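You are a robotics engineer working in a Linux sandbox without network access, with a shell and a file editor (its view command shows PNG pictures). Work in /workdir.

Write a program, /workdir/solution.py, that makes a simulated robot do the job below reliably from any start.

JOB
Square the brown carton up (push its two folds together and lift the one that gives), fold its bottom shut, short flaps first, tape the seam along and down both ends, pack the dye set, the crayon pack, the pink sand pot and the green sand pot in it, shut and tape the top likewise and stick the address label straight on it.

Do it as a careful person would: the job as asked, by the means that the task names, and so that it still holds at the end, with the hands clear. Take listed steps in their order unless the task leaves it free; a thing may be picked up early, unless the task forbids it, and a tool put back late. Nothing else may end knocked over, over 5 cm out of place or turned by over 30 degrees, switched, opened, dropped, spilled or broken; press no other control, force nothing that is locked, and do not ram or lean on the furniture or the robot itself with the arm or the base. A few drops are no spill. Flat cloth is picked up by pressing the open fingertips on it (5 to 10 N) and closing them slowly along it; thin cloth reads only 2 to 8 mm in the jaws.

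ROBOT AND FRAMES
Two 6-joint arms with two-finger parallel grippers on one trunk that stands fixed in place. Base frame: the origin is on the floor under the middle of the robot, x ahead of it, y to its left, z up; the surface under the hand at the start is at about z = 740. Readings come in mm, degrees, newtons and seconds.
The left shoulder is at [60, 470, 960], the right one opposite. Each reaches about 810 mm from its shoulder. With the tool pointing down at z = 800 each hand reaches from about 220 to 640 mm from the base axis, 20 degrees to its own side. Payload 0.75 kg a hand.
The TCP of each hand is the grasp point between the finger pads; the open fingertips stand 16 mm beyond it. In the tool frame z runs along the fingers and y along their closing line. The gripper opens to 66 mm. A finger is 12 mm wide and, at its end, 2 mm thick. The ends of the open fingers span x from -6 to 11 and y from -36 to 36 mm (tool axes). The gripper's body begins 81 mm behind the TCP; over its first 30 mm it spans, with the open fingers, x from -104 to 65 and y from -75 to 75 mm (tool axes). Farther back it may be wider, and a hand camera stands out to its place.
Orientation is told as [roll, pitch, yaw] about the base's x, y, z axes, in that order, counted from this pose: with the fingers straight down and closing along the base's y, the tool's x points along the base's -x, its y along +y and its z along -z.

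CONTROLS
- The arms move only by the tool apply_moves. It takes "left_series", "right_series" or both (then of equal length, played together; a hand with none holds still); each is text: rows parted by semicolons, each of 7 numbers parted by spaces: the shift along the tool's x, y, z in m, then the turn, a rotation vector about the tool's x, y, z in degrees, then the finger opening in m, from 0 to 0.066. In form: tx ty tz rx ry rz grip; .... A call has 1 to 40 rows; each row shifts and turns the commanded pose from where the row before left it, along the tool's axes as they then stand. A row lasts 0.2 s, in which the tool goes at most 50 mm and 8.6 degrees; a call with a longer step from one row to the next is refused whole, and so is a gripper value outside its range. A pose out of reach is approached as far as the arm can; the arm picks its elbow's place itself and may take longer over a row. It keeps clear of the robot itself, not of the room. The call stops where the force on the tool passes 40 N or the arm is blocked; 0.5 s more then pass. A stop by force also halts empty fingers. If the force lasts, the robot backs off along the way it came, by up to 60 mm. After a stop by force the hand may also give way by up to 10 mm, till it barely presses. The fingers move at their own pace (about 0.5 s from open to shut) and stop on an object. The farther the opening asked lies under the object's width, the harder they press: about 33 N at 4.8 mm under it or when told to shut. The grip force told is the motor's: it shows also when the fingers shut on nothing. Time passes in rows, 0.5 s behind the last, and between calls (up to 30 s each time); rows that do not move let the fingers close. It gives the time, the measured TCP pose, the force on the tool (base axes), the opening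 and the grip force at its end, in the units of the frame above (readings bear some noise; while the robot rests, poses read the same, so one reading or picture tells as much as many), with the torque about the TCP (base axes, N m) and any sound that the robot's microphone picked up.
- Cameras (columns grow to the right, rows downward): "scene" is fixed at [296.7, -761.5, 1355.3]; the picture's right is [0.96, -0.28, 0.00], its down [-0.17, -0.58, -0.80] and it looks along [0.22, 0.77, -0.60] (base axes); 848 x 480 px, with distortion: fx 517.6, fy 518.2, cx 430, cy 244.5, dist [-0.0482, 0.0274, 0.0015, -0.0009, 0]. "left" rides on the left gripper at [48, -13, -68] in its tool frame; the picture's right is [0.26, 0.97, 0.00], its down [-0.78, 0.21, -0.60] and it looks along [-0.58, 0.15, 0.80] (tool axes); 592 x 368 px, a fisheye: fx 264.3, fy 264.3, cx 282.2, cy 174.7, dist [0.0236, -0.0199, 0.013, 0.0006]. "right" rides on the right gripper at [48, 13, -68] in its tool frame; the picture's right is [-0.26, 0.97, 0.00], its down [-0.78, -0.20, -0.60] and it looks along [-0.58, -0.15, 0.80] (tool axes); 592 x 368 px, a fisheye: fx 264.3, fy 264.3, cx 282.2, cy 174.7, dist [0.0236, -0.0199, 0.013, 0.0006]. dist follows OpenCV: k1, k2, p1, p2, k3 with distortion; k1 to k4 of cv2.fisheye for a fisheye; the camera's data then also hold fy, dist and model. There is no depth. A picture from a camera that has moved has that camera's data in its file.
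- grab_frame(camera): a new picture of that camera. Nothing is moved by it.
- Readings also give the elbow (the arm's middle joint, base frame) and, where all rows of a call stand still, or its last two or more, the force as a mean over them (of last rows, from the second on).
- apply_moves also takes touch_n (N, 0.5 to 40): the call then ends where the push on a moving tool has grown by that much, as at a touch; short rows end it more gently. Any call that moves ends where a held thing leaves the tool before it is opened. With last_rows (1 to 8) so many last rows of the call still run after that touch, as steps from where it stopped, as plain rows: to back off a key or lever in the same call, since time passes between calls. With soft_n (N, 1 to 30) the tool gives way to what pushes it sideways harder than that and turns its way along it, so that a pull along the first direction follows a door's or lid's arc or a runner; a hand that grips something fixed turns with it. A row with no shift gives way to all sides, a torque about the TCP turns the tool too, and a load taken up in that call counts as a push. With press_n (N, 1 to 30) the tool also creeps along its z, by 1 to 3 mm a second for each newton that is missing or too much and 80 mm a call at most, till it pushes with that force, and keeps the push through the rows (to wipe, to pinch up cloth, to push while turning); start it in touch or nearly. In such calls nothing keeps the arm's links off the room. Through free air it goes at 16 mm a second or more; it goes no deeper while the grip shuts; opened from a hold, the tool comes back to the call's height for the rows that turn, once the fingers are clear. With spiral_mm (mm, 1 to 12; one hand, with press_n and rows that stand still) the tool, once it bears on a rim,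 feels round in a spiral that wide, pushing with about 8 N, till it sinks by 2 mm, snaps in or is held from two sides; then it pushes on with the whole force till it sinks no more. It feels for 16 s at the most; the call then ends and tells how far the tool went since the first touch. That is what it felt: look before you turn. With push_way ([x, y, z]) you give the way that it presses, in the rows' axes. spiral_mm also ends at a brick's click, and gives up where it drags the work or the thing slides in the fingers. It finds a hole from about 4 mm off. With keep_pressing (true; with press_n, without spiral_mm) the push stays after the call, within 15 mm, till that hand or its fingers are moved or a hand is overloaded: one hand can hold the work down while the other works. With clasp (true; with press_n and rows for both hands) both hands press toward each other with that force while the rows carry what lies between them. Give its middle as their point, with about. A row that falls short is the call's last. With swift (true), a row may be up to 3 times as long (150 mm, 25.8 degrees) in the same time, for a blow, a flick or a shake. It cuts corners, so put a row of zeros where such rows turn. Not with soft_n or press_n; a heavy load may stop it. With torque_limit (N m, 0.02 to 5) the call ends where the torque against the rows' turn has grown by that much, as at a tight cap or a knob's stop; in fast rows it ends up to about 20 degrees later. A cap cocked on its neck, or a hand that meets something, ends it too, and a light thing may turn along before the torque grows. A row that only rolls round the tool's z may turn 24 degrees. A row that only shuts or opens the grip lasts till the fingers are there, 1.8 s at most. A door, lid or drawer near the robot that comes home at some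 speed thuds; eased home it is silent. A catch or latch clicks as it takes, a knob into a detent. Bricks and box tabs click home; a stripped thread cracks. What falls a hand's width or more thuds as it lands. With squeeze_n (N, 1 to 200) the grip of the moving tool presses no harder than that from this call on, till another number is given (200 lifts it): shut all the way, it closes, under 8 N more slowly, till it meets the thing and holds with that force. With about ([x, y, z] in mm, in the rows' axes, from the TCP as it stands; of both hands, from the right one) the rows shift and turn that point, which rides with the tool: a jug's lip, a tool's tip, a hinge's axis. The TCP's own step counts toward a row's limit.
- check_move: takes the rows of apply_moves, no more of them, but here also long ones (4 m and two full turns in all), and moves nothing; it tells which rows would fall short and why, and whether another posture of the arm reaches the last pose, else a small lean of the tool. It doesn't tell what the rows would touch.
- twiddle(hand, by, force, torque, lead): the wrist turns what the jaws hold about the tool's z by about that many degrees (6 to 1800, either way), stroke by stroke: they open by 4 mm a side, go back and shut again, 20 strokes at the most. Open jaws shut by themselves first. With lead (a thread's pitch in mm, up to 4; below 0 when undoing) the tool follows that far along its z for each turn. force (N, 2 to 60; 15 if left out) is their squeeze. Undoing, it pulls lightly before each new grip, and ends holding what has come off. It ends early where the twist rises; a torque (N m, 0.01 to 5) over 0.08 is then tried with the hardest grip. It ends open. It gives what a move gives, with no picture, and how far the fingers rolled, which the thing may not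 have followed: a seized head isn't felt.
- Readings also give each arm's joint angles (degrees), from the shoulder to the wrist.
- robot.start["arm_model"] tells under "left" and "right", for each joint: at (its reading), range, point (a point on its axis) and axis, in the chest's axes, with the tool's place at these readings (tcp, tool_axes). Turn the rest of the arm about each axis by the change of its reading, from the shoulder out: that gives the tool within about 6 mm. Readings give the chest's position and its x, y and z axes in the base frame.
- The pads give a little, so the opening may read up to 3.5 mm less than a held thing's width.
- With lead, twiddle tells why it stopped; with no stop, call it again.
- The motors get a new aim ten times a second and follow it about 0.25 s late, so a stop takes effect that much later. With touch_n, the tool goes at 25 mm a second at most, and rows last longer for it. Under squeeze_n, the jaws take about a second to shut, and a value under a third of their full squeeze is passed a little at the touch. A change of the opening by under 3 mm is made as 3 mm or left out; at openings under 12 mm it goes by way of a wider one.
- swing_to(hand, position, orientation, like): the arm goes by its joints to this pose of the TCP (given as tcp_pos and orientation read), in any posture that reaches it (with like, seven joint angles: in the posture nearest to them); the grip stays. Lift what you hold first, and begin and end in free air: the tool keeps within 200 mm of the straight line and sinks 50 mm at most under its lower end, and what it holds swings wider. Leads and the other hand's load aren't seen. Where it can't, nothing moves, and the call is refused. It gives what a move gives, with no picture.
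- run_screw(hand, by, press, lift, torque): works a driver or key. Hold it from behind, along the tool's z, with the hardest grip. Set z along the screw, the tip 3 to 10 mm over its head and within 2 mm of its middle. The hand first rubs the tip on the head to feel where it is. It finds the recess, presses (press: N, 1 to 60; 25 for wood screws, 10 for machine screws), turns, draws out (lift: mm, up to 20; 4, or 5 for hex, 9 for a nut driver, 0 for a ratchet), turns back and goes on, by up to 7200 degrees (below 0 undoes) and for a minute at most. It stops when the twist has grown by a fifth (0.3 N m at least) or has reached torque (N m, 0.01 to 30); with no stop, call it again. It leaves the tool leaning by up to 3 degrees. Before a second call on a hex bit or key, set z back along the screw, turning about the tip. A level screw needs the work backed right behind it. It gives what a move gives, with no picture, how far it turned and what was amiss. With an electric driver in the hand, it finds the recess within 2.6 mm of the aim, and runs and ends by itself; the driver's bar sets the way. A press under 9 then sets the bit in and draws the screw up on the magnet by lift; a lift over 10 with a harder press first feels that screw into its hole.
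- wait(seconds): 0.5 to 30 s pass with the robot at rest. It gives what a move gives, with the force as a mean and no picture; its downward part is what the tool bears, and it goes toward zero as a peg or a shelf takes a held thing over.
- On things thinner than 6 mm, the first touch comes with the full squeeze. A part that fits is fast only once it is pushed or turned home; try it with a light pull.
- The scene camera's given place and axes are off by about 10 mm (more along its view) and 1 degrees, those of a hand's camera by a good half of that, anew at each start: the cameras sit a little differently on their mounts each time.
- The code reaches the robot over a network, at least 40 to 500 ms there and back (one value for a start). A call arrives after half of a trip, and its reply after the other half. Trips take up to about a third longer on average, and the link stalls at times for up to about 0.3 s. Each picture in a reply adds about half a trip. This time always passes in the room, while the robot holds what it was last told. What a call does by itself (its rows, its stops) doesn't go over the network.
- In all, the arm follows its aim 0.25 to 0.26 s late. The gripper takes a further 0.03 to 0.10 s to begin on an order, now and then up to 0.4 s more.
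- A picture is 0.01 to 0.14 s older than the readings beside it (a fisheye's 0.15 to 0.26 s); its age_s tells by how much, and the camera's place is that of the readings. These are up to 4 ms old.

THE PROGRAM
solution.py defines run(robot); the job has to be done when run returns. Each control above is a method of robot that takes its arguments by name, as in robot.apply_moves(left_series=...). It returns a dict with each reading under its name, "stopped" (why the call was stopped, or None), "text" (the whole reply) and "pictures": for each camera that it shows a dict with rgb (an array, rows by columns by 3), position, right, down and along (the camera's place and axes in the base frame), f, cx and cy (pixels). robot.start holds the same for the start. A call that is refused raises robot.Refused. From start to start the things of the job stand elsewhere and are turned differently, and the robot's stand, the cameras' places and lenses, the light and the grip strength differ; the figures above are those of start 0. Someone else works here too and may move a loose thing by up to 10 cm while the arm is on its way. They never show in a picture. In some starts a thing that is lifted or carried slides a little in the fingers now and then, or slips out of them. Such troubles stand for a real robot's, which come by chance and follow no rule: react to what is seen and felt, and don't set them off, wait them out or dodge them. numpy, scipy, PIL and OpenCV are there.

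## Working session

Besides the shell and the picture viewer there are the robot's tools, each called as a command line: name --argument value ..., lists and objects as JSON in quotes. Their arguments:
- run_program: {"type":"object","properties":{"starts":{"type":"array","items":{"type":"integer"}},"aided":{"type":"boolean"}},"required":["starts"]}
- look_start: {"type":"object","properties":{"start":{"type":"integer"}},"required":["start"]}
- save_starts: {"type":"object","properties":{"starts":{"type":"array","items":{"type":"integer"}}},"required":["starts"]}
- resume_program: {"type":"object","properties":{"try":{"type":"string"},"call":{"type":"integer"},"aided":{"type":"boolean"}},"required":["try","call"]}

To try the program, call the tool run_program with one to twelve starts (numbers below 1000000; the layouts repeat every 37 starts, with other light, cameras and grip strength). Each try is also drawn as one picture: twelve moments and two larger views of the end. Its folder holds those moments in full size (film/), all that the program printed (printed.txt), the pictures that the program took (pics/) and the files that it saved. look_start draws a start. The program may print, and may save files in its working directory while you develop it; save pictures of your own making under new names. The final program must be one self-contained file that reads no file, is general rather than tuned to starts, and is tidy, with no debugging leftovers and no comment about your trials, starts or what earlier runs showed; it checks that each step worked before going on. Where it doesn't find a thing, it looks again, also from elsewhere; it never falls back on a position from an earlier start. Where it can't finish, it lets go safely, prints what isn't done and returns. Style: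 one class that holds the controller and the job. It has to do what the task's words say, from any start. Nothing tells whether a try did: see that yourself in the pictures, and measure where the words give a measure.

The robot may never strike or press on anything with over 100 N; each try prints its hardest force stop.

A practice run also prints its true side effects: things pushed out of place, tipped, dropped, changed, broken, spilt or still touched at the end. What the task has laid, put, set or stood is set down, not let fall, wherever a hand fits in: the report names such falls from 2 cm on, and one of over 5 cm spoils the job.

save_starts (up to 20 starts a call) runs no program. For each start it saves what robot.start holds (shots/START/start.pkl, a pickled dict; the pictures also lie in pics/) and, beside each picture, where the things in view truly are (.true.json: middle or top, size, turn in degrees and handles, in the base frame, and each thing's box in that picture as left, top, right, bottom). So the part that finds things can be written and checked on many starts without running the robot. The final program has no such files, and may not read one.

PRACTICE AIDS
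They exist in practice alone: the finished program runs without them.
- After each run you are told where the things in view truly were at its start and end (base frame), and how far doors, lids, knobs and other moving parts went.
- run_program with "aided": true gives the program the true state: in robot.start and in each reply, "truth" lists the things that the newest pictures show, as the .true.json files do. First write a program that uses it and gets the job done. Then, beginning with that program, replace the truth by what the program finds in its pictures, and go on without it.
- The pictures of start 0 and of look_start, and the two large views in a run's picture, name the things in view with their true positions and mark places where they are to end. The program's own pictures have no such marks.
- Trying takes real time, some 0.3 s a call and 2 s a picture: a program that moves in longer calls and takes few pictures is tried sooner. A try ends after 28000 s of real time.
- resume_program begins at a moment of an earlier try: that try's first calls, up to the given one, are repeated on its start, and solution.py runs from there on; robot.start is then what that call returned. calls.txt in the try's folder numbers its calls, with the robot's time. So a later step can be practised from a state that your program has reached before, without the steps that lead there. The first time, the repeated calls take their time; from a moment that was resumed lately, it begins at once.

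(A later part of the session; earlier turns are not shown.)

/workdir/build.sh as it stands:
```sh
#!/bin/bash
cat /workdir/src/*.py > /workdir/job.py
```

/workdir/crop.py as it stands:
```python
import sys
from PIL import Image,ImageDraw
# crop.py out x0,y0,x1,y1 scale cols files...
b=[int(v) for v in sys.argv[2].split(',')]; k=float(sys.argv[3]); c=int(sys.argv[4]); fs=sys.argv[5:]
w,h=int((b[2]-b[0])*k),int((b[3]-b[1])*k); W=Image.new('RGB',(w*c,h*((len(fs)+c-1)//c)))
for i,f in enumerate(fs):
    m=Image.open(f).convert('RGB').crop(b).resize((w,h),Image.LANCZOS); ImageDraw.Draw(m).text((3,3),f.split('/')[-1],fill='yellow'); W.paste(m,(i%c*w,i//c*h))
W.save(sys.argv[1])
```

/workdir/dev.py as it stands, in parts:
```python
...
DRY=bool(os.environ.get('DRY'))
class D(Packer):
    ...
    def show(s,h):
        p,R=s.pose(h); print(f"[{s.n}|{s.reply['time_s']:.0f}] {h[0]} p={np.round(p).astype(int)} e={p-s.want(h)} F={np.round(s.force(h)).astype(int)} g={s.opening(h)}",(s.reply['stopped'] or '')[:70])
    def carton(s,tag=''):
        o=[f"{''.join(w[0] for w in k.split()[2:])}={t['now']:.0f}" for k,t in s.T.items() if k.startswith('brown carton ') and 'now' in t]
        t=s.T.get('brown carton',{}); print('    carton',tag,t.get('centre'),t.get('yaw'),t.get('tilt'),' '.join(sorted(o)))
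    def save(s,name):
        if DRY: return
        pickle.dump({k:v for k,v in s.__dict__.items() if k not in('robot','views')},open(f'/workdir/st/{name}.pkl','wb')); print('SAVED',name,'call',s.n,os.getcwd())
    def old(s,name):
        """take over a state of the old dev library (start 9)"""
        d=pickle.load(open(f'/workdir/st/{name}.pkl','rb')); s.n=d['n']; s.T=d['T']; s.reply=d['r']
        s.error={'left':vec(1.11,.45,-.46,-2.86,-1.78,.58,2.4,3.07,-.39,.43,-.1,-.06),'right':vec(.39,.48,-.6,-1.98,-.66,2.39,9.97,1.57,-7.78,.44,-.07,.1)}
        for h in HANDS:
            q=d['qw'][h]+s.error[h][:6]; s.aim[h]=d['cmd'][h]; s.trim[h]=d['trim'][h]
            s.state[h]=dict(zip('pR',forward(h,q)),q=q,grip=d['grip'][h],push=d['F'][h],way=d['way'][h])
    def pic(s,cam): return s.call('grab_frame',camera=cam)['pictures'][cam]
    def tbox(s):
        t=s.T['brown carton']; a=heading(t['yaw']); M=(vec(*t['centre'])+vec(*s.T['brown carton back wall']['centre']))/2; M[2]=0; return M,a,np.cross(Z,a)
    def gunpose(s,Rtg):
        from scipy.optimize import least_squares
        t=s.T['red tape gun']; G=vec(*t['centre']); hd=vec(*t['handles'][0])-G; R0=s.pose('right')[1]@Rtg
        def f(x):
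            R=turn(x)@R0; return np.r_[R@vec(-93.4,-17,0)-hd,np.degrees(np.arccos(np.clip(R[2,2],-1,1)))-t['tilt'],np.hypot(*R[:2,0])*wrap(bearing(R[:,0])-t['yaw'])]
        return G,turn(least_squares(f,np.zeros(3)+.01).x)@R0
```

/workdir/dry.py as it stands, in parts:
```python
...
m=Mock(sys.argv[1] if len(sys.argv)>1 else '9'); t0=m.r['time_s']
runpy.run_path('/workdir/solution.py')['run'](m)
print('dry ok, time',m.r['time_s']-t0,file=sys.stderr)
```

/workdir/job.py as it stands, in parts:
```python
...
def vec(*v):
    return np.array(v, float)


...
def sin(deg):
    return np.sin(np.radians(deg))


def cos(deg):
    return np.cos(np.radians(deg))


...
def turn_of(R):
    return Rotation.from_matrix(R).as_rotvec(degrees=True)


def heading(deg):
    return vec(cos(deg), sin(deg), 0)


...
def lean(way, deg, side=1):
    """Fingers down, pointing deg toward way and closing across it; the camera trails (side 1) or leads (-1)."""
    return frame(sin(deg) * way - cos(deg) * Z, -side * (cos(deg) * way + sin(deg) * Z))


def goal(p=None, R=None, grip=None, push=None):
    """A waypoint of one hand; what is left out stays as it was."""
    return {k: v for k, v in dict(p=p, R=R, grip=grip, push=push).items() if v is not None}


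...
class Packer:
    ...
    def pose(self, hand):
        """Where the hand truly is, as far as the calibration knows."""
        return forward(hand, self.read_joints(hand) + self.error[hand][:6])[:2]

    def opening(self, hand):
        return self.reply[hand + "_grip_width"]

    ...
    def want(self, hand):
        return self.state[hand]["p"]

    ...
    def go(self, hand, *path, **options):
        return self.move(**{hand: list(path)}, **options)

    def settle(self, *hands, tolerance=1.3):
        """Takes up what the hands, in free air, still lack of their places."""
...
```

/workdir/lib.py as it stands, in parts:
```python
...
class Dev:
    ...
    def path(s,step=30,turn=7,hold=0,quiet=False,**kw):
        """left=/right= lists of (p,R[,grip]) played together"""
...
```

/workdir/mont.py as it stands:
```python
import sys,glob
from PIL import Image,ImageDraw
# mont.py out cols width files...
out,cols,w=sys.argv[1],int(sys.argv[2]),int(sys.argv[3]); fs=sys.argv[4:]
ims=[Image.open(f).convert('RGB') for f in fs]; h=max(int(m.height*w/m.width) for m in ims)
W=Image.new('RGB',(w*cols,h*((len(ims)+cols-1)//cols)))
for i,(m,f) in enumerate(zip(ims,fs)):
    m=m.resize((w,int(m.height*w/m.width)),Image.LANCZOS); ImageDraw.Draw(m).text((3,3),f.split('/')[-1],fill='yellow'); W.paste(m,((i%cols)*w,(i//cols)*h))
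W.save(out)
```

```bash
cd /workdir; bash lg
```

```text
[143] want [196.1   3.1  21.2] true [169.4  -7.2  27.2] al 124 RO [192.7 -36.6  30.3] e [ 0.  -0.2 -2.5] g 21.6 q [ 62.  59. 132.] 
[144] want [140.   0. -35.] true [126.6  -3.7  -5.7] al 159 RO [190.4 -37.3  27.6] e [2.2 1.3 7.1] g 21.6 q [ 88.  75. 118.] 
[146] want [140.   0. -35.] true [127.   -8.1 -13.9] al 159 RO [190.1 -35.8  28.5] e [ 1.9 -0.7 -1.3] g 21.6 q [ 88.  75. 118.] 
      {'heard': 'rip'}
[147] want [126.   0. -35.] true [126.8  -8.2 -20.6] al 157 RO [191.2 -29.1  32.3] e [15.1 -3.  -0.6] g 21.6 q [ 89.  74. 117.] 
[148] want [124.  -0. -35.] true [127.5 -18.1 -40.5] al 151 RO [191.3  -7.6  40.2] e [10.  -2.2 -0.4] g 22.7 q [ 89.  74. 116.] 
[149] want [124.  -0. -22.] true [127.5 -32.2 -37.3] al 146 RO [190.1  -2.2  52. ] e [ 5.  -1.8 -3.2] g 23.0 q [ 88.  72. 118.] 
[150] want [124.  -0. -10.] true [127.5 -32.2 -28.8] al 145 RO [189.6  -2.2  51.4] e [ 3.2 -1.4 -5.2] g 23.0 q [ 87.  72. 120.] 
[151] want [124.  -0.   2.] true [127.5 -32.2 -16.8] al 145 RO [189.3  -2.1  50.8] e [ 2.9 -1.8 -5.5] g 23.0 q [ 86.  72. 122.] 
[152] want [122.   0.  12.] true [127.4 -37.3 -10.3] al 129 RO [189.1  -1.4  52.4] e [-1.8 -1.4 -7.8] g 23.2 q [ 79.  63. 124.] 
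[153] want [112.   0.  14.] true [127.5 -38.8 -11.4] al 116 RO [187.8  -3.2  52.8] e [  1.4  -0.7 -11.9] g 23.2 q [ 72.  53. 127.] 
    carton  [270.0, -161.0, 864.0] -53.0 90 bbf=89 btf=1 bw=93 fbf=90 ftf=1 lbf=90 ltf=-1 lw=87 rbf=90 rtf=1 rw=87
[154] want [95. -0. 12.] true [129.  -36.2 -17.4] al 104 RO [187.1  -1.5  48.8] e [  7.7  -2.3 -13.4] g 23.2 q [ 65.  44. 131.] 
[155] want [70.  0. 12.] true [128.2 -39.2 -23.6] al 99 RO [187.4   6.6  54.1] e [ 16.5  -2.4 -12.2] g 24.0 q [ 64.  41. 134.] 
[156] want [35. -0. 12.] true [128.5 -36.1 -31.8] al 91 RO [185.4  24.9  55.2] e [ 23.7  -1.3 -12.4] g 26.7 q [ 62.  35. 139.] 
[157] want [-0. -0. 12.] true [128.6 -48.5 -35.5] al 82 RO [180.1  47.7  73.3] e [ 26.5  -0.2 -12.2] g 30.0 q [ 59.  29. 145.] 
    carton  [269.0, -161.0, 864.0] -53.0 90 bbf=89 btf=1 bw=92 fbf=90 ftf=1 lbf=90 ltf=-1 lw=88 rbf=90 rtf=1 rw=87
SAVED half call 157 /workdir/runs/057_start9
    carton  [214.0, -35.0, 863.0] -73.0 89 bbf=53 btf=1 bw=93 fbf=53 ftf=1 lbf=89 ltf=-1 lw=87 rbf=90 rtf=1 rw=87
[160|360] l p=[338 -34 915] e=[-1.2 -1.9 -0.4] F=[ 4 -8  6] g=49.7 
    carton  [216.0, -33.0, 864.0] -74.0 90 bbf=89 btf=1 bw=93 fbf=53 ftf=1 lbf=90 ltf=-1 lw=87 rbf=90 rtf=1 rw=87
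[161] want [-40.   0.  12.] true [136.6 -48.4 -22.9] al 108 RO [189.8  -2.4  84.8] e [ 11.4   0.5 -11.4] g 22.7 q [ 67.  26. 142.] 
[162] want [-80.  -0.  12.] true [131.1 -53.2 -34.3] al 99 RO [185.1  19.3  90. ] e [ 14.5   1.9 -13.2] g 24.8 q [ 61.  19. 151.] 
[163] want [-105.   -0.   12.] true [135.5 -68.3 -34.9] al 94 RO [177.   31.5 107. ] e [ 14.3   2.2 -15.1] g 26.7 q [ 55.  15. 160.] 
    carton  [217.0, -23.0, 864.0] -77.0 90 bbf=90 btf=1 bw=93 fbf=53 ftf=1 lbf=90 ltf=-1 lw=87 rbf=90 rtf=1 rw=87
SAVED nearedge call 163 /workdir/runs/057_start9
      {'heard': 'snap'}
[164] want [-112.   -0.   30.] true [136.  -75.5  -8. ] al 106 RO [178.   30.3 109. ] e [  3.8   1.4 -11.2] g 26.2 q [ 62.  18. 156.] 
[165] want [-150.   -0.   25.] true [  32.7 -102.1    5.8] al 44 RO [186.8 -43.2  75.6] e [ 0.2  7.3 -4.9] g 21.9 q [114. -88.  34.] 
[168] want [-150.   -0.   25.] true [  17.1 -107.9   -5.4] al 49 RO [188.2 -49.5  66.4] e [-0.7  2.7 -2.7] g 21.1 q [114. -88.  34.] 
[169] want [-142.   -0.  -25.] true [  34.7 -108.6  -56.8] al 34 RO [184.9 -49.2  75.1] e [-2.9 -0.6 -3.3] g 21.3 q [106. -91.  30.] 
[170] want [-126.    0.  -25.] true [  50.1 -108.6  -63.8] al 34 RO [181.2 -52.   84.4] e [ -4.4  -1.3 -11.6] g 21.3 q [106. -89.  34.] 
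[171] want [-124.    0.  -25.] true [  61.2 -109.8  -58.9] al 33 RO [175.3 -53.8  97.5] e [  7.4   8.1 -11.3] g 21.1 q [106. -89.  35.] 
[172] want [-124.    0.  -25.] true [  67.  -111.   -54.8] al 31 RO [173.8 -53.1 101.4] e [  9.2   8.4 -12.6] g 21.1 q [106. -89.  35.] 
[173] want [-124.   -0.  -45.] true [  71.6 -109.9  -62.4] al 29 RO [173.2 -51.1 102.9] e [13.1  9.  -2. ] g 20.8 q [105. -89.  36.] 
    carton  [226.0, 14.0, 860.0] -91.0 88 bbf=89 btf=1 bw=93 fbf=53 ftf=1 lbf=90 ltf=-1 lw=87 rbf=90 rtf=1 rw=87
SAVED nearwall call 173 /workdir/runs/057_start9
[174] want [-140.    0.  -45.] true [  47.3 -128.4  -68.7] al 35 RO [174.8 -51.4 100.1] e [-0.   0.9 -2.4] g 20.8 q [107. -89.  36.] 
[175] want [-160.    0.   70.] true [  12.9 -122.1   42.6] al 62 RO [188.1 -44.8  73.7] e [ -2.3   2.9 -10. ] g 20.5 q [122. -84.  36.] 
    carton  [226.0, 14.0, 860.0] -91.0 88 bbf=89 btf=1 bw=93 fbf=53 ftf=1 lbf=90 ltf=-1 lw=87 rbf=90 rtf=1 rw=87
```

```bash
cd /workdir
cat > solution.py <<'E'
import sys; sys.path.insert(0,'/workdir')
from dev import *
def gunR(a,al):
    u=cos(al)*a-sin(al)*Z; w=np.cross(a,Z); return np.column_stack([u,np.cross(w,u),w])
class G(D):
    def pick(s):
        s.go('right',goal(vec(420,-500,945),lean(heading(10),28),50),fly=1,hold=1); s.pic('right')
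        t=s.T['red tape gun']; u=heading(t['yaw']); P=vec(*t['centre'])-42*u-17*np.cross(Z,u); P[2]=746; R=lean(u,28); s.home=P,R; s.Rtg=lean(X,33).T
        s.go('right',goal(P+70*Z,R)); s.settle('right'); s.go('right',goal(P),step=15); s.go('right',goal(grip=0)); s.fix()
        s.go('right',goal(P+150*Z,push=4*Z),step=15); s.fix(); s.go('right',goal(P+270*Z),hold=1); s.fix()
    def fix(s):
        if DRY: s.Rtg=lean(X,33).T; s.lever['right']=s.Rtg@vec(184,-30,20); return
        G,R=s.gunpose(s.Rtg); p,T=s.pose('right'); s.Rtg=T.T@R; s.lever['right']=T.T@(G+R@vec(141,-50,0)-p); N=lean(X,33)
        print('   fix RO',N@s.lever['right'],'rot',turn_of(N@s.Rtg))
    def at(s,x,z,al,push=O,y=0):
        M,a,f=s.bx; R=gunR(a,al)@s.Rtg.T; return goal(M+x*a+y*f+(913.75+z)*Z-R@s.lever['right'],R,push=push+3*Z)
    def rep(s):
        M,a,f=s.bx; G,R=s.gunpose(s.Rtg); r=G+R@vec(141,-50,0); p,T=s.pose('right'); M1,a1,f1=s.tbox(); d=r-M1-913.75*Z; w=s.want('right')+s.state['right']['R']@s.lever['right']-M-913.75*Z
        print(f"[{s.n}] want",vec(w@a,w@f,w[2]).round(),'true',vec(d@a1,d@f1,d[2]),'al %.0f'%np.degrees(np.arctan2(-R[2,0],R[:,0]@a)),'RO',lean(X,33)@T.T@(r-p),'e',vec(*[(p-s.want('right'))@k for k in(a,f,Z)]),'g',s.opening('right'))
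    def g(s,*p,**k): s.go('right',*p,**k); s.rep()
    def dab(s,way):
        s.heard=''
        for i in range(12):
            s.g(s.at(*way(i)),step=5)
            if 'rip' in s.heard: return i
        if not DRY: s.pic('scene'); raise RuntimeError('no rip')
        return 5
def run(robot):
    s=G(robot); s.old('closed45'); s.verbose=0; s.bx=M,a,f=s.tbox(); top=M+913.75*Z; at=s.at; g=s.g
    s.pick(); s.go('right',at(175,50,125),fly=1,spin=6); g(at(160,-25,158),step=20,spin=5); s.settle('right'); s.fix(); s.pic('right'); s.pic('left'); s.save('hover')
    g(at(138,-32,158),step=8); s.settle('right')
    i=s.dab(lambda i:(128-3*i,-32,158)); g(at(150,-25,155),step=8); s.fix(); s.pic('right')
    g(at(150,35,130),at(101,32,118),step=12,spin=5); s.fix(); g(at(101,22,118),step=5); s.settle('right'); s.save('top0')
    i=s.dab(lambda i:(101,13-2*i,118)); z=13-2*i-1.5
    for x in (80,60,30,0): g(at(x,z,118),step=6,spin=4)
    s.carton(); s.save('half'); s.pic('right'); s.pic('left')
    g(at(0,30,118),step=6)
    s.go('left',goal(s.want('left')+30*Z,push=O)); s.carton(); s.pic('left')
E
python3 dry.py closed45
```

```text
dry ok, time 86.59999999999997
```

resume_program --try "054_start9" --call 130 --aided true

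```text
start 9: the program ran to its end; ended at 366 s after 46 calls; force stops 0; side effects: party gun is still touched; picture: runs/058_start9/film.png
truly, at the start (base frame, mm): brown carton middle [437.0, -64.0, 742.0], turned -93.0 degrees; dye set middle [321.0, 134.0, 756.0], turned 102.0 degrees; brown carton inside top [395.0, -62.0, 818.0], turned -93.0 degrees; crayon pack middle [460.0, 193.0, 751.0], turned 107.0 degrees; sand pot middle [335.0, 304.0, 759.0], turned -78.0 degrees; sand pot middle [422.0, 339.0, 759.0], turned -13.0 degrees; address label middle [611.0, 151.0, 815.0], turned -103.0 degrees; brown carton left bottom flap middle [356.0, -25.0, 748.0], turned to 0.0 degrees (shut 90.0, open 0.0); brown carton front bottom flap middle [351.0, -60.0, 742.0], turned to 0.0 degrees (shut 90.0, open 0.0); brown carton left wall middle [439.0, -29.0, 748.0], turned to 2.0 degrees (shut 90.0, open 0.0); brown carton back bottom flap middle [343.0, -209.0, 751.0], turned to 0.0 degrees (shut 90.0, open 0.0); brown carton left top flap middle [521.0, -33.0, 748.0], turned to 0.0 degrees (shut 90.0, open 0.0); brown carton back wall middle [429.0, -214.0, 751.0], turned to 178.0 degrees (shut 90.0, open 0.0); brown carton front top flap middle [523.0, -69.0, 742.0], turned to 0.0 degrees (shut 90.0, open 0.0); brown carton right bottom flap middle [345.0, -245.0, 744.0], turned to -0.0 degrees (shut 90.0, open 0.0); brown carton right wall middle [427.0, -249.0, 744.0], turned to 2.0 degrees (shut 90.0, open 0.0)
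truly, at the end (base frame, mm): brown carton middle [267.0, -159.0, 864.0], turned -53.0 degrees; dye set middle [321.0, 134.0, 756.0], turned 102.0 degrees; brown carton inside top [329.0, -113.0, 906.0], turned -53.0 degrees; crayon pack middle [461.0, 194.0, 751.0], turned 107.0 degrees; address label middle [611.0, 151.0, 815.0], turned -103.0 degrees; brown carton left bottom flap middle [286.0, -57.0, 908.0], turned to 90.1 degrees (shut 90.0, open 0.0); red tape gun middle [399.0, -205.0, 1043.0], turned 128.0 degrees; brown carton back bottom flap middle [364.0, -95.0, 912.0], turned to 90.3 degrees (shut 90.0, open 0.0); brown carton front bottom flap middle [298.0, -136.0, 912.0], turned to 90.4 degrees (shut 90.0, open 0.0); brown carton left wall middle [264.0, -26.0, 864.0], turned to 87.4 degrees (shut 90.0, open 0.0); brown carton back wall middle [395.0, -72.0, 864.0], turned to 92.6 degrees (shut 90.0, open 0.0); brown carton right bottom flap middle [376.0, -174.0, 908.0], turned to 90.5 degrees (shut 90.0, open 0.0); brown carton left top flap middle [264.0, -25.0, 782.0], turned to -1.2 degrees (shut 90.0, open 0.0); brown carton right wall middle [398.0, -205.0, 864.0], turned to 87.4 degrees (shut 90.0, open 0.0); brown carton front top flap middle [268.0, -158.0, 778.0], turned to 0.8 degrees (shut 90.0, open 0.0); brown carton right top flap middle [397.0, -205.0, 782.0], turned to 0.8 degrees (shut 90.0, open 0.0)
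truly, parts that move: brown carton left bottom flap turns from 90 (shut) to 0 (open) degrees: 0 at the start, 0 to 90.2 on the way, 90.1 at the end; brown carton front bottom flap turns from 90 (shut) to 0 (open) degrees: 0 at the start, 0 to 90.4 on the way, 90.4 at the end; brown carton left wall turns from 90 (shut) to 0 (open) degrees: 2 at the start, 2 to 87.4 on the way, 87.4 at the end; brown carton back bottom flap turns from 90 (shut) to 0 (open) degrees: 0 at the start, 0 to 90.3 on the way, 90.3 at the end; brown carton left top flap turns from 90 (shut) to 0 (open) degrees: 0 at the start, -1.2 to 0 on the way, -1.2 at the end; brown carton back wall turns from 90 (shut) to 0 (open) degrees: 178 at the start, 92.6 to 178 on the way, 92.6 at the end; brown carton front top flap turns from 90 (shut) to 0 (open) degrees: 0 at the start, 0 to 0.9 on the way, 0.8 at the end; brown carton right bottom flap turns from 90 (shut) to 0 (open) degrees: -0 at the start, -0 to 91.8 on the way, 90.5 at the end
```

```bash
cd /workdir; bash lg
```

```text
   fix RO [180.5 -32.5  42.5] rot [ 0.1 -5.7 -1.2]
   fix RO [183.4 -27.7  16.9] rot [-1.4  1.9  0.1]
   fix RO [184.  -27.   13.2] rot [0.7 2.3 0.1]
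[142] want [160.  -0. -25.] true [150.2   0.7 -18.8] al 159 RO [194.1 -34.7  20. ] e [ 3.9  3.  -2.7] g 21.6
   fix RO [193.9 -34.7  19.1] rot [-2.4  1.9  0.4]
SAVED hover call 146 /workdir/runs/058_start9
[147] want [138.   0. -32.] true [135.4  -0.1 -31.6] al 159 RO [194.2 -34.1  19.3] e [-1.9  0.4 -2.5] g 21.6
[149] want [128.   0. -32.] true [127.6  -0.4 -28.6] al 159 RO [194.  -34.9  21.2] e [ 0.6  0.2 -0.1] g 21.6
[150] want [125.   0. -32.] true [126.2   0.1 -27.9] al 159 RO [194.2 -36.1  20.2] e [ 2.7 -0.6  0.3] g 21.6
[151] want [122.   0. -32.] true [127.1   1.4 -29.7] al 159 RO [194.  -34.1  19.5] e [ 5.9 -1.7  0.2] g 21.6
[152] want [119.   0. -32.] true [126.6   0.6 -31.1] al 158 RO [194.8 -32.4  20.6] e [ 8.4 -2.4  1.4] g 21.6
      {'heard': 'rip'}
[153] want [116.   0. -32.] true [126.6   2.8 -30.4] al 158 RO [194.4 -33.3  18.8] e [11.5 -3.7  1.8] g 21.6
[154] want [150.  -0. -25.] true [149.9  -1.2 -23.9] al 155 RO [194.4 -32.6  19.4] e [ 0.1 -1.3  0.8] g 21.6
   fix RO [194.4 -32.6  19.4] rot [-1.8  2.   1. ]
[156] want [101.   0.  32.] true [100.   -3.   34.8] al 118 RO [191.8 -34.8  20.5] e [ 0.3 -0.7 -1.4] g 21.6
   fix RO [191.8 -34.8  20.5] rot [-2.8  1.9  1. ]
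[157] want [101.   0.  22.] true [100.5  -1.8  22.4] al 118 RO [193.3 -33.1  20.6] e [-0.5 -1.2  1.8] g 21.6
SAVED top0 call 159 /workdir/runs/058_start9
[160] want [101.  -0.  13.] true [100.9  -1.   13.4] al 118 RO [193.3 -32.7  22.8] e [-0.   0.6  1.8] g 21.6
[161] want [101.   0.  11.] true [99.   3.  13.7] al 119 RO [192.1 -34.2  18.8] e [-0.3  0.7  1.7] g 21.6
[162] want [101.  -0.   9.] true [97.7 -1.4 13.4] al 119 RO [192.9 -33.8  24.2] e [-0.3  0.8  3.2] g 21.6
[163] want [101.   0.   7.] true [96.8  3.6 12.6] al 119 RO [192.6 -33.4  18.7] e [-1.1  0.4  3.9] g 21.6
[164] want [101.   0.   5.] true [94.6  2.6 13.1] al 120 RO [192.9 -35.2  21.8] e [-0.5  1.5  4.9] g 21.6
[165] want [101.   0.   3.] true [94.3  2.6 12.6] al 120 RO [192.6 -34.   22. ] e [-1.   1.3  5.9] g 21.6
[166] want [101.   0.   1.] true [92.1  2.9 12.1] al 121 RO [192.6 -36.2  22.5] e [-0.7  1.8  5.9] g 21.6
      {'heard': 'rip'}
[167] want [101.  -0.  -1.] true [89.7  6.3 11. ] al 121 RO [192.7 -37.   19. ] e [-1.4  1.2  5.9] g 21.6
      {'heard': 'rip'}
[168] want [80. -0. -3.] true [68.8  5.4 13.1] al 122 RO [190.9 -40.6  20.4] e [0.6 1.1 6.3] g 21.6
      {'heard': 'rip'}
[169] want [60.  0. -3.] true [50.3  1.7 12.2] al 122 RO [191.1 -39.1  24.2] e [1.2 0.8 6.1] g 21.6
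      {'heard': 'rip'}
[170] want [30. -0. -2.] true [20.6  4.5 11.6] al 122 RO [192.1 -39.6  22.9] e [2.  1.8 6.7] g 21.6
      {'heard': 'rip'}
[171] want [-0. -0. -3.] true [-8.8  3.6 12.2] al 122 RO [190.9 -39.2  21.1] e [1.3 0.9 6.5] g 21.6
    carton  [271.0, -161.0, 864.0] -53.0 90 bbf=90 btf=1 bw=93 fbf=90 ftf=1 lbf=90 ltf=-1 lw=87 rbf=90 rtf=1 rw=87
SAVED half call 171 /workdir/runs/058_start9
[174] want [-0. -0. 30.] true [-4.6 -0.7 30.9] al 120 RO [192.4 -38.3  21.7] e [ 0.7  0.6 -1.8] g 21.6
    carton  [267.0, -159.0, 864.0] -53.0 90 bbf=90 btf=1 bw=93 fbf=90 ftf=1 lbf=90 ltf=-1 lw=87 rbf=90 rtf=1 rw=87
```

```bash
cd /workdir; ls runs/058_start9/pics/*.png; python3 mont.py v/m.png 3 592 $(ls runs/058_start9/pics/*.png | tail -7) runs/058_start9/film/11*
```

```text
runs/058_start9/pics/175_right.png
runs/058_start9/pics/190_right.png
runs/058_start9/pics/191_left.png
runs/058_start9/pics/200_right.png
runs/058_start9/pics/218_right.png
runs/058_start9/pics/219_left.png
runs/058_start9/pics/223_left.png
```

View /workdir/v/m.png

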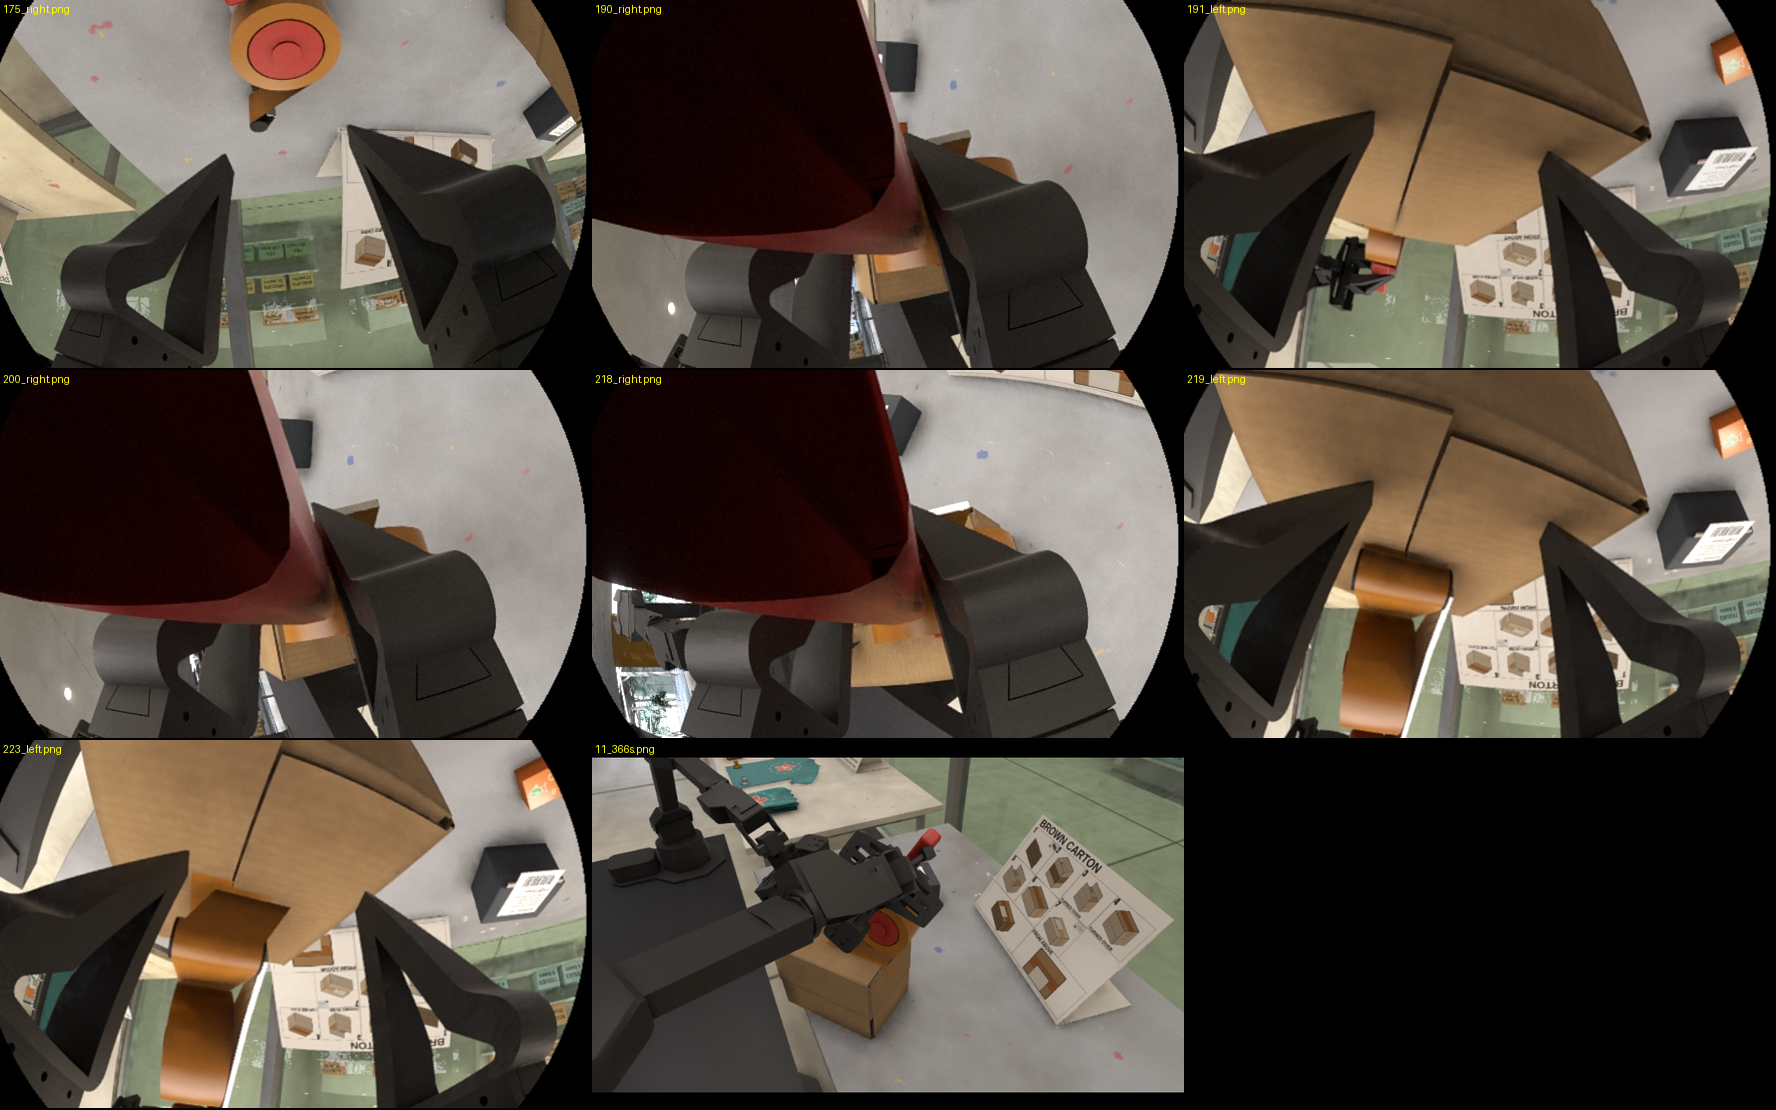

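```bash
cd /workdir; python3 crop.py v/m.png 260,200,500,420 3 2 runs/058_start9/film/11* runs/058_start9/film/10*; ls runs/058_start9/film
```

```text
00_293s.png
01_293s.png
02_310s.png
03_310s.png
04_327s.png
05_327s.png
06_346s.png
07_346s.png
08_364s.png
09_364s.png
10_366s.png
11_366s.png
```

View /workdir/v/m.png

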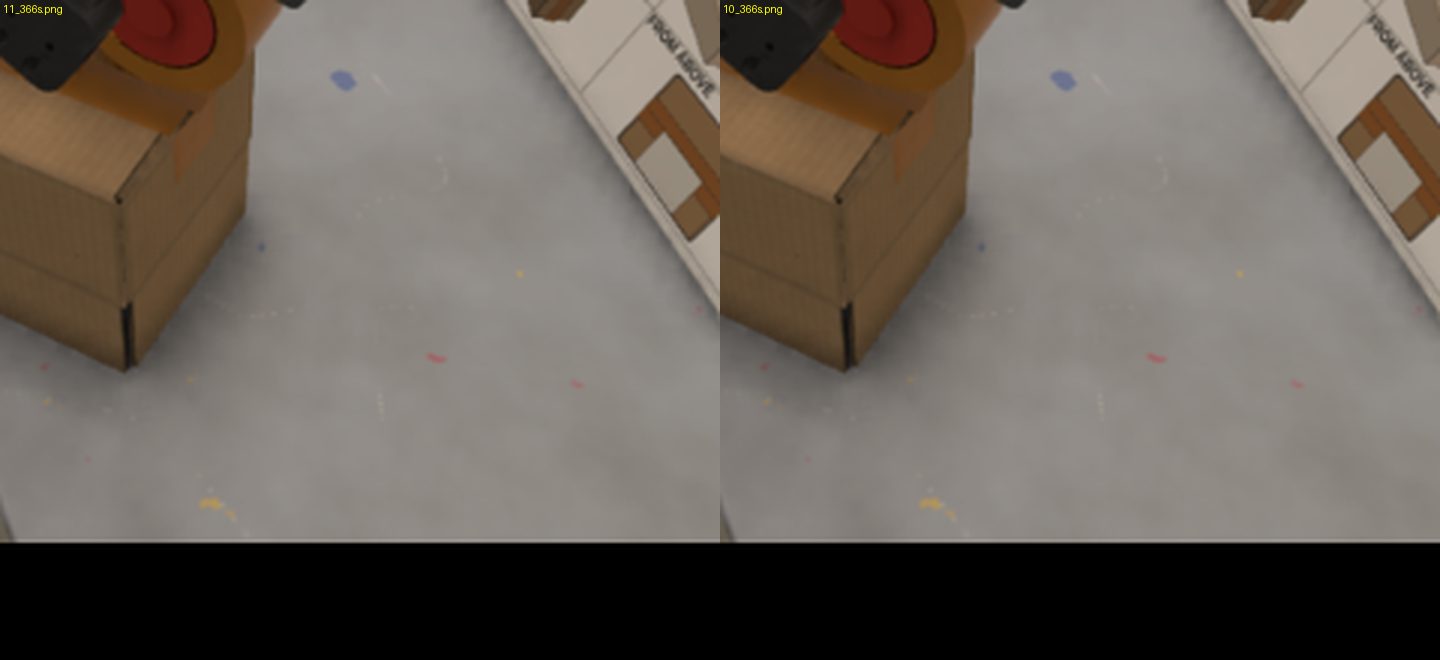

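```bash
cd /workdir
python3 - <<'E'
s=open('/workdir/solution.py').read()
open('/workdir/gun1.py','w').write(s[:s.index('def run(')])
E
cat > solution.py <<'E'
import sys; sys.path.insert(0,'/workdir')
from gun1 import *
def run(robot):
    s=G(robot,'half'); s.verbose=0; M,a,f=s.bx; top=M+913.75*Z; at=s.at; g=s.g
    g(at(0,9,120,-4*Z),step=4)
    RB=lean(-f,30,-1); pb=top-70*a+55*f
    s.go('left',goal(s.want('left')+25*Z,push=O),goal(pb+45*Z,RB,50)); s.go('left',goal(pb+2*Z),goal(push=-10*Z),step=12); s.show('left'); s.carton()
    for x in (-40,-80,-100): g(at(x,9,126,-4*Z),step=6,spin=4)
    s.carton(); g(at(-100,35,130),step=8); s.save('nearedge')
    g(at(-150,35,45),fly=-1,spin=5); s.settle('right'); s.rep(); s.fix()
    g(at(-140,-25,25),step=8,spin=4); s.settle('right'); s.save('nearwall')
    s.dab(lambda i:(-128+3*i,-25,25)); s.carton()
    g(at(-145,-25,30),step=8); g(at(-150,70,60),step=15); s.carton(); s.pic('scene')
    s.go('left',goal(pb+40*Z,push=O),goal(pb+100*Z-60*a+20*f)); s.pic('scene')
    s.go('right',at(-50,110,60)); P,R=s.home; s.lever['right']=O; s.go('right',goal(P+300*Z,R),fly=1); s.fix(); s.save('taped')
E
python3 dry.py half
```

```text
dry ok, time 56.19999999999993
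```

resume_program --try "058_start9" --call 171 --aided true

```text
start 9: the program crashed; ended at 407 s after 28 calls; force stops 0; side effects: party carton back bottom is still touched; party gun is still touched; picture: runs/059_start9/film.png
truly, at the start (base frame, mm): brown carton middle [437.0, -64.0, 742.0], turned -93.0 degrees; dye set middle [321.0, 134.0, 756.0], turned 102.0 degrees; brown carton inside top [395.0, -62.0, 818.0], turned -93.0 degrees; crayon pack middle [460.0, 193.0, 751.0], turned 107.0 degrees; sand pot middle [335.0, 304.0, 759.0], turned -78.0 degrees; sand pot middle [422.0, 339.0, 759.0], turned -13.0 degrees; address label middle [611.0, 151.0, 815.0], turned -103.0 degrees; brown carton left bottom flap middle [356.0, -25.0, 748.0], turned to 0.0 degrees (shut 90.0, open 0.0); brown carton front bottom flap middle [351.0, -60.0, 742.0], turned to 0.0 degrees (shut 90.0, open 0.0); brown carton left wall middle [439.0, -29.0, 748.0], turned to 2.0 degrees (shut 90.0, open 0.0); brown carton back bottom flap middle [343.0, -209.0, 751.0], turned to 0.0 degrees (shut 90.0, open 0.0); brown carton left top flap middle [521.0, -33.0, 748.0], turned to 0.0 degrees (shut 90.0, open 0.0); brown carton back wall middle [429.0, -214.0, 751.0], turned to 178.0 degrees (shut 90.0, open 0.0); brown carton front top flap middle [523.0, -69.0, 742.0], turned to 0.0 degrees (shut 90.0, open 0.0); brown carton right bottom flap middle [345.0, -245.0, 744.0], turned to -0.0 degrees (shut 90.0, open 0.0); brown carton right wall middle [427.0, -249.0, 744.0], turned to 2.0 degrees (shut 90.0, open 0.0)
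truly, at the end (base frame, mm): brown carton middle [271.0, -161.0, 864.0], turned -53.0 degrees; dye set middle [321.0, 134.0, 756.0], turned 102.0 degrees; brown carton inside top [332.0, -114.0, 906.0], turned -53.0 degrees; crayon pack middle [461.0, 194.0, 751.0], turned 107.0 degrees; sand pot middle [335.0, 304.0, 759.0], turned -78.0 degrees; sand pot middle [422.0, 339.0, 759.0], turned -13.0 degrees; address label middle [611.0, 151.0, 815.0], turned -103.0 degrees; brown carton left bottom flap middle [288.0, -59.0, 908.0], turned to 90.0 degrees (shut 90.0, open 0.0); brown carton back bottom flap middle [367.0, -96.0, 912.0], turned to 90.3 degrees (shut 90.0, open 0.0); red tape gun middle [197.0, 50.0, 973.0], turned -54.0 degrees; brown carton left wall middle [267.0, -28.0, 864.0], turned to 87.4 degrees (shut 90.0, open 0.0); brown carton back wall middle [397.0, -73.0, 864.0], turned to 92.6 degrees (shut 90.0, open 0.0); brown carton front bottom flap middle [302.0, -138.0, 912.0], turned to 90.2 degrees (shut 90.0, open 0.0); brown carton right bottom flap middle [380.0, -175.0, 908.0], turned to 90.5 degrees (shut 90.0, open 0.0); brown carton left top flap middle [266.0, -27.0, 782.0], turned to -1.2 degrees (shut 90.0, open 0.0); brown carton right wall middle [402.0, -206.0, 864.0], turned to 87.4 degrees (shut 90.0, open 0.0)
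truly, parts that move: brown carton left bottom flap turns from 90 (shut) to 0 (open) degrees: 0 at the start, 0 to 90.2 on the way, 90 at the end; brown carton front bottom flap turns from 90 (shut) to 0 (open) degrees: 0 at the start, 0 to 90.4 on the way, 90.2 at the end; brown carton left wall turns from 90 (shut) to 0 (open) degrees: 2 at the start, 2 to 87.4 on the way, 87.4 at the end; brown carton back bottom flap turns from 90 (shut) to 0 (open) degrees: 0 at the start, 0 to 90.3 on the way, 90.3 at the end; brown carton left top flap turns from 90 (shut) to 0 (open) degrees: 0 at the start, -1.2 to 0 on the way, -1.2 at the end; brown carton back wall turns from 90 (shut) to 0 (open) degrees: 178 at the start, 92.6 to 178 on the way, 92.6 at the end; brown carton front top flap turns from 90 (shut) to 0 (open) degrees: 0 at the start, 0 to 0.9 on the way, 0.9 at the end; brown carton right bottom flap turns from 90 (shut) to 0 (open) degrees: -0 at the start, -0 to 91.8 on the way, 90.5 at the end
Traceback (most recent call last):
  File "solution.py", line 12, in run
    s.dab(lambda i:(-128+3*i,-25,25)); s.carton()
    ~~~~~^^^^^^^^^^^^^^^^^^^^^^^^^^^^
  File "/workdir/gun1.py", line 26, in dab
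    if not DRY: s.pic('scene'); raise RuntimeError('no rip')
                                ^^^^^^^^^^^^^^^^^^^^^^^^^^^^
RuntimeError: no rip
```

```bash
cd /workdir; bash lg
```

```text
[172] want [-0.  0.  9.] true [-3.2 -1.8 11.8] al 121 RO [191.6 -39.9  20.8] e [-0.2 -1.3  1.3] g 21.6
[174|370] l p=[339 -26 914] e=[ 3.1  1.8 -1.9] F=[ 6 -6 11] g=50.2 
    carton  [271.0, -161.0, 864.0] -53.0 90 bbf=90 btf=1 bw=93 fbf=90 ftf=1 lbf=90 ltf=-1 lw=87 rbf=90 rtf=1 rw=87
      {'heard': 'rip'}
[175] want [-40.  -0.   9.] true [-40.5   0.6  12.1] al 128 RO [191.2 -39.7  20.8] e [ 3.5  0.1 -0.7] g 21.6
      {'heard': 'rip'}
[176] want [-80.   0.   9.] true [-79.7  -2.   12.1] al 128 RO [190.7 -40.3  23.3] e [ 3.4  0.5 -0.5] g 21.6
[177] want [-100.   -0.    9.] true [-99.3  -1.9  11.5] al 128 RO [191.6 -39.5  23.5] e [3.5 0.4 0.5] g 21.6
    carton  [271.0, -161.0, 864.0] -53.0 90 bbf=90 btf=1 bw=93 fbf=90 ftf=1 lbf=90 ltf=-1 lw=87 rbf=90 rtf=1 rw=87
[178] want [-100.    0.   35.] true [-103.5   -1.8   37.3] al 133 RO [192.2 -39.   22.6] e [ 1.5  0.5 -2.4] g 21.6
SAVED nearedge call 178 /workdir/runs/059_start9
[179] want [-150.    0.   35.] true [-147.9    4.6   37.6] al 46 RO [184.6 -38.5  19.6] e [ 3.9  7.7 -4.5] g 21.6
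[182] want [-150.    0.   35.] true [-159.5    0.8   29.8] al 46 RO [185.  -37.6  20.7] e [-5.3  1.6 -9.9] g 21.6
   fix RO [185.  -37.6  20.7] rot [-1.9  1.8 -1.1]
[183] want [-140.    0.  -25.] true [-142.4    4.   -27.3] al 24 RO [183.4 -35.5  19.7] e [-3.3  2.1 -6.9] g 21.6
SAVED nearwall call 186 /workdir/runs/059_start9
[187] want [-128.   -0.  -25.] true [-126.9    1.5  -35.1] al 24 RO [182.8 -37.2  20.4] e [ -0.5   2.2 -16.7] g 21.6
[188] want [-125.   -0.  -25.] true [-126.5    0.7  -36.4] al 24 RO [183.3 -39.1  20.8] e [ -2.4   0.5 -14.9] g 21.9
[189] want [-122.    0.  -25.] true [-126.    -0.5  -38.5] al 25 RO [183.1 -40.4  21.6] e [ -3.9  -0.3 -15.4] g 21.9
[190] want [-119.    0.  -25.] true [-126.8   -2.3  -40.8] al 26 RO [182.5 -43.9  22.5] e [ -5.4  -1.2 -14.4] g 21.9
[191] want [-116.    0.  -25.] true [-126.2   -2.3  -42.9] al 27 RO [182.3 -45.3  22.1] e [ -7.  -2. -15.] g 22.1
[192] want [-113.   -0.  -25.] true [-126.8   -2.8  -48.2] al 29 RO [181.  -51.3  21.6] e [ -7.2  -3.5 -15.3] g 22.4
[193] want [-110.   -0.  -25.] true [-126.4   -5.3  -52.5] al 30 RO [179.4 -57.   24.9] e [ -6.1  -2.4 -15.1] g 22.7
[194] want [-107.    0.  -25.] true [-125.7   -5.3  -53.7] al 31 RO [179.6 -57.9  24.7] e [ -7.1  -3.5 -14. ] g 22.7
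[195] want [-104.    0.  -25.] true [-125.7   -8.8  -55.6] al 31 RO [179.2 -58.7  28. ] e [ -9.1  -4.  -14.8] g 22.7
[196] want [-101.    0.  -25.] true [-125.8   -6.9  -56.7] al 32 RO [178.5 -60.7  26. ] e [ -9.8  -4.2 -13.5] g 23.0
[197] want [-98.  -0. -25.] true [-126.5   -7.5  -58.5] al 33 RO [177.6 -63.1  26.4] e [-11.1  -5.2 -12.5] g 23.2
[198] want [-95.   0. -25.] true [-125.1   -9.2  -59.7] al 33 RO [178.3 -64.   28.4] e [-12.7  -5.8 -12.2] g 23.2
```

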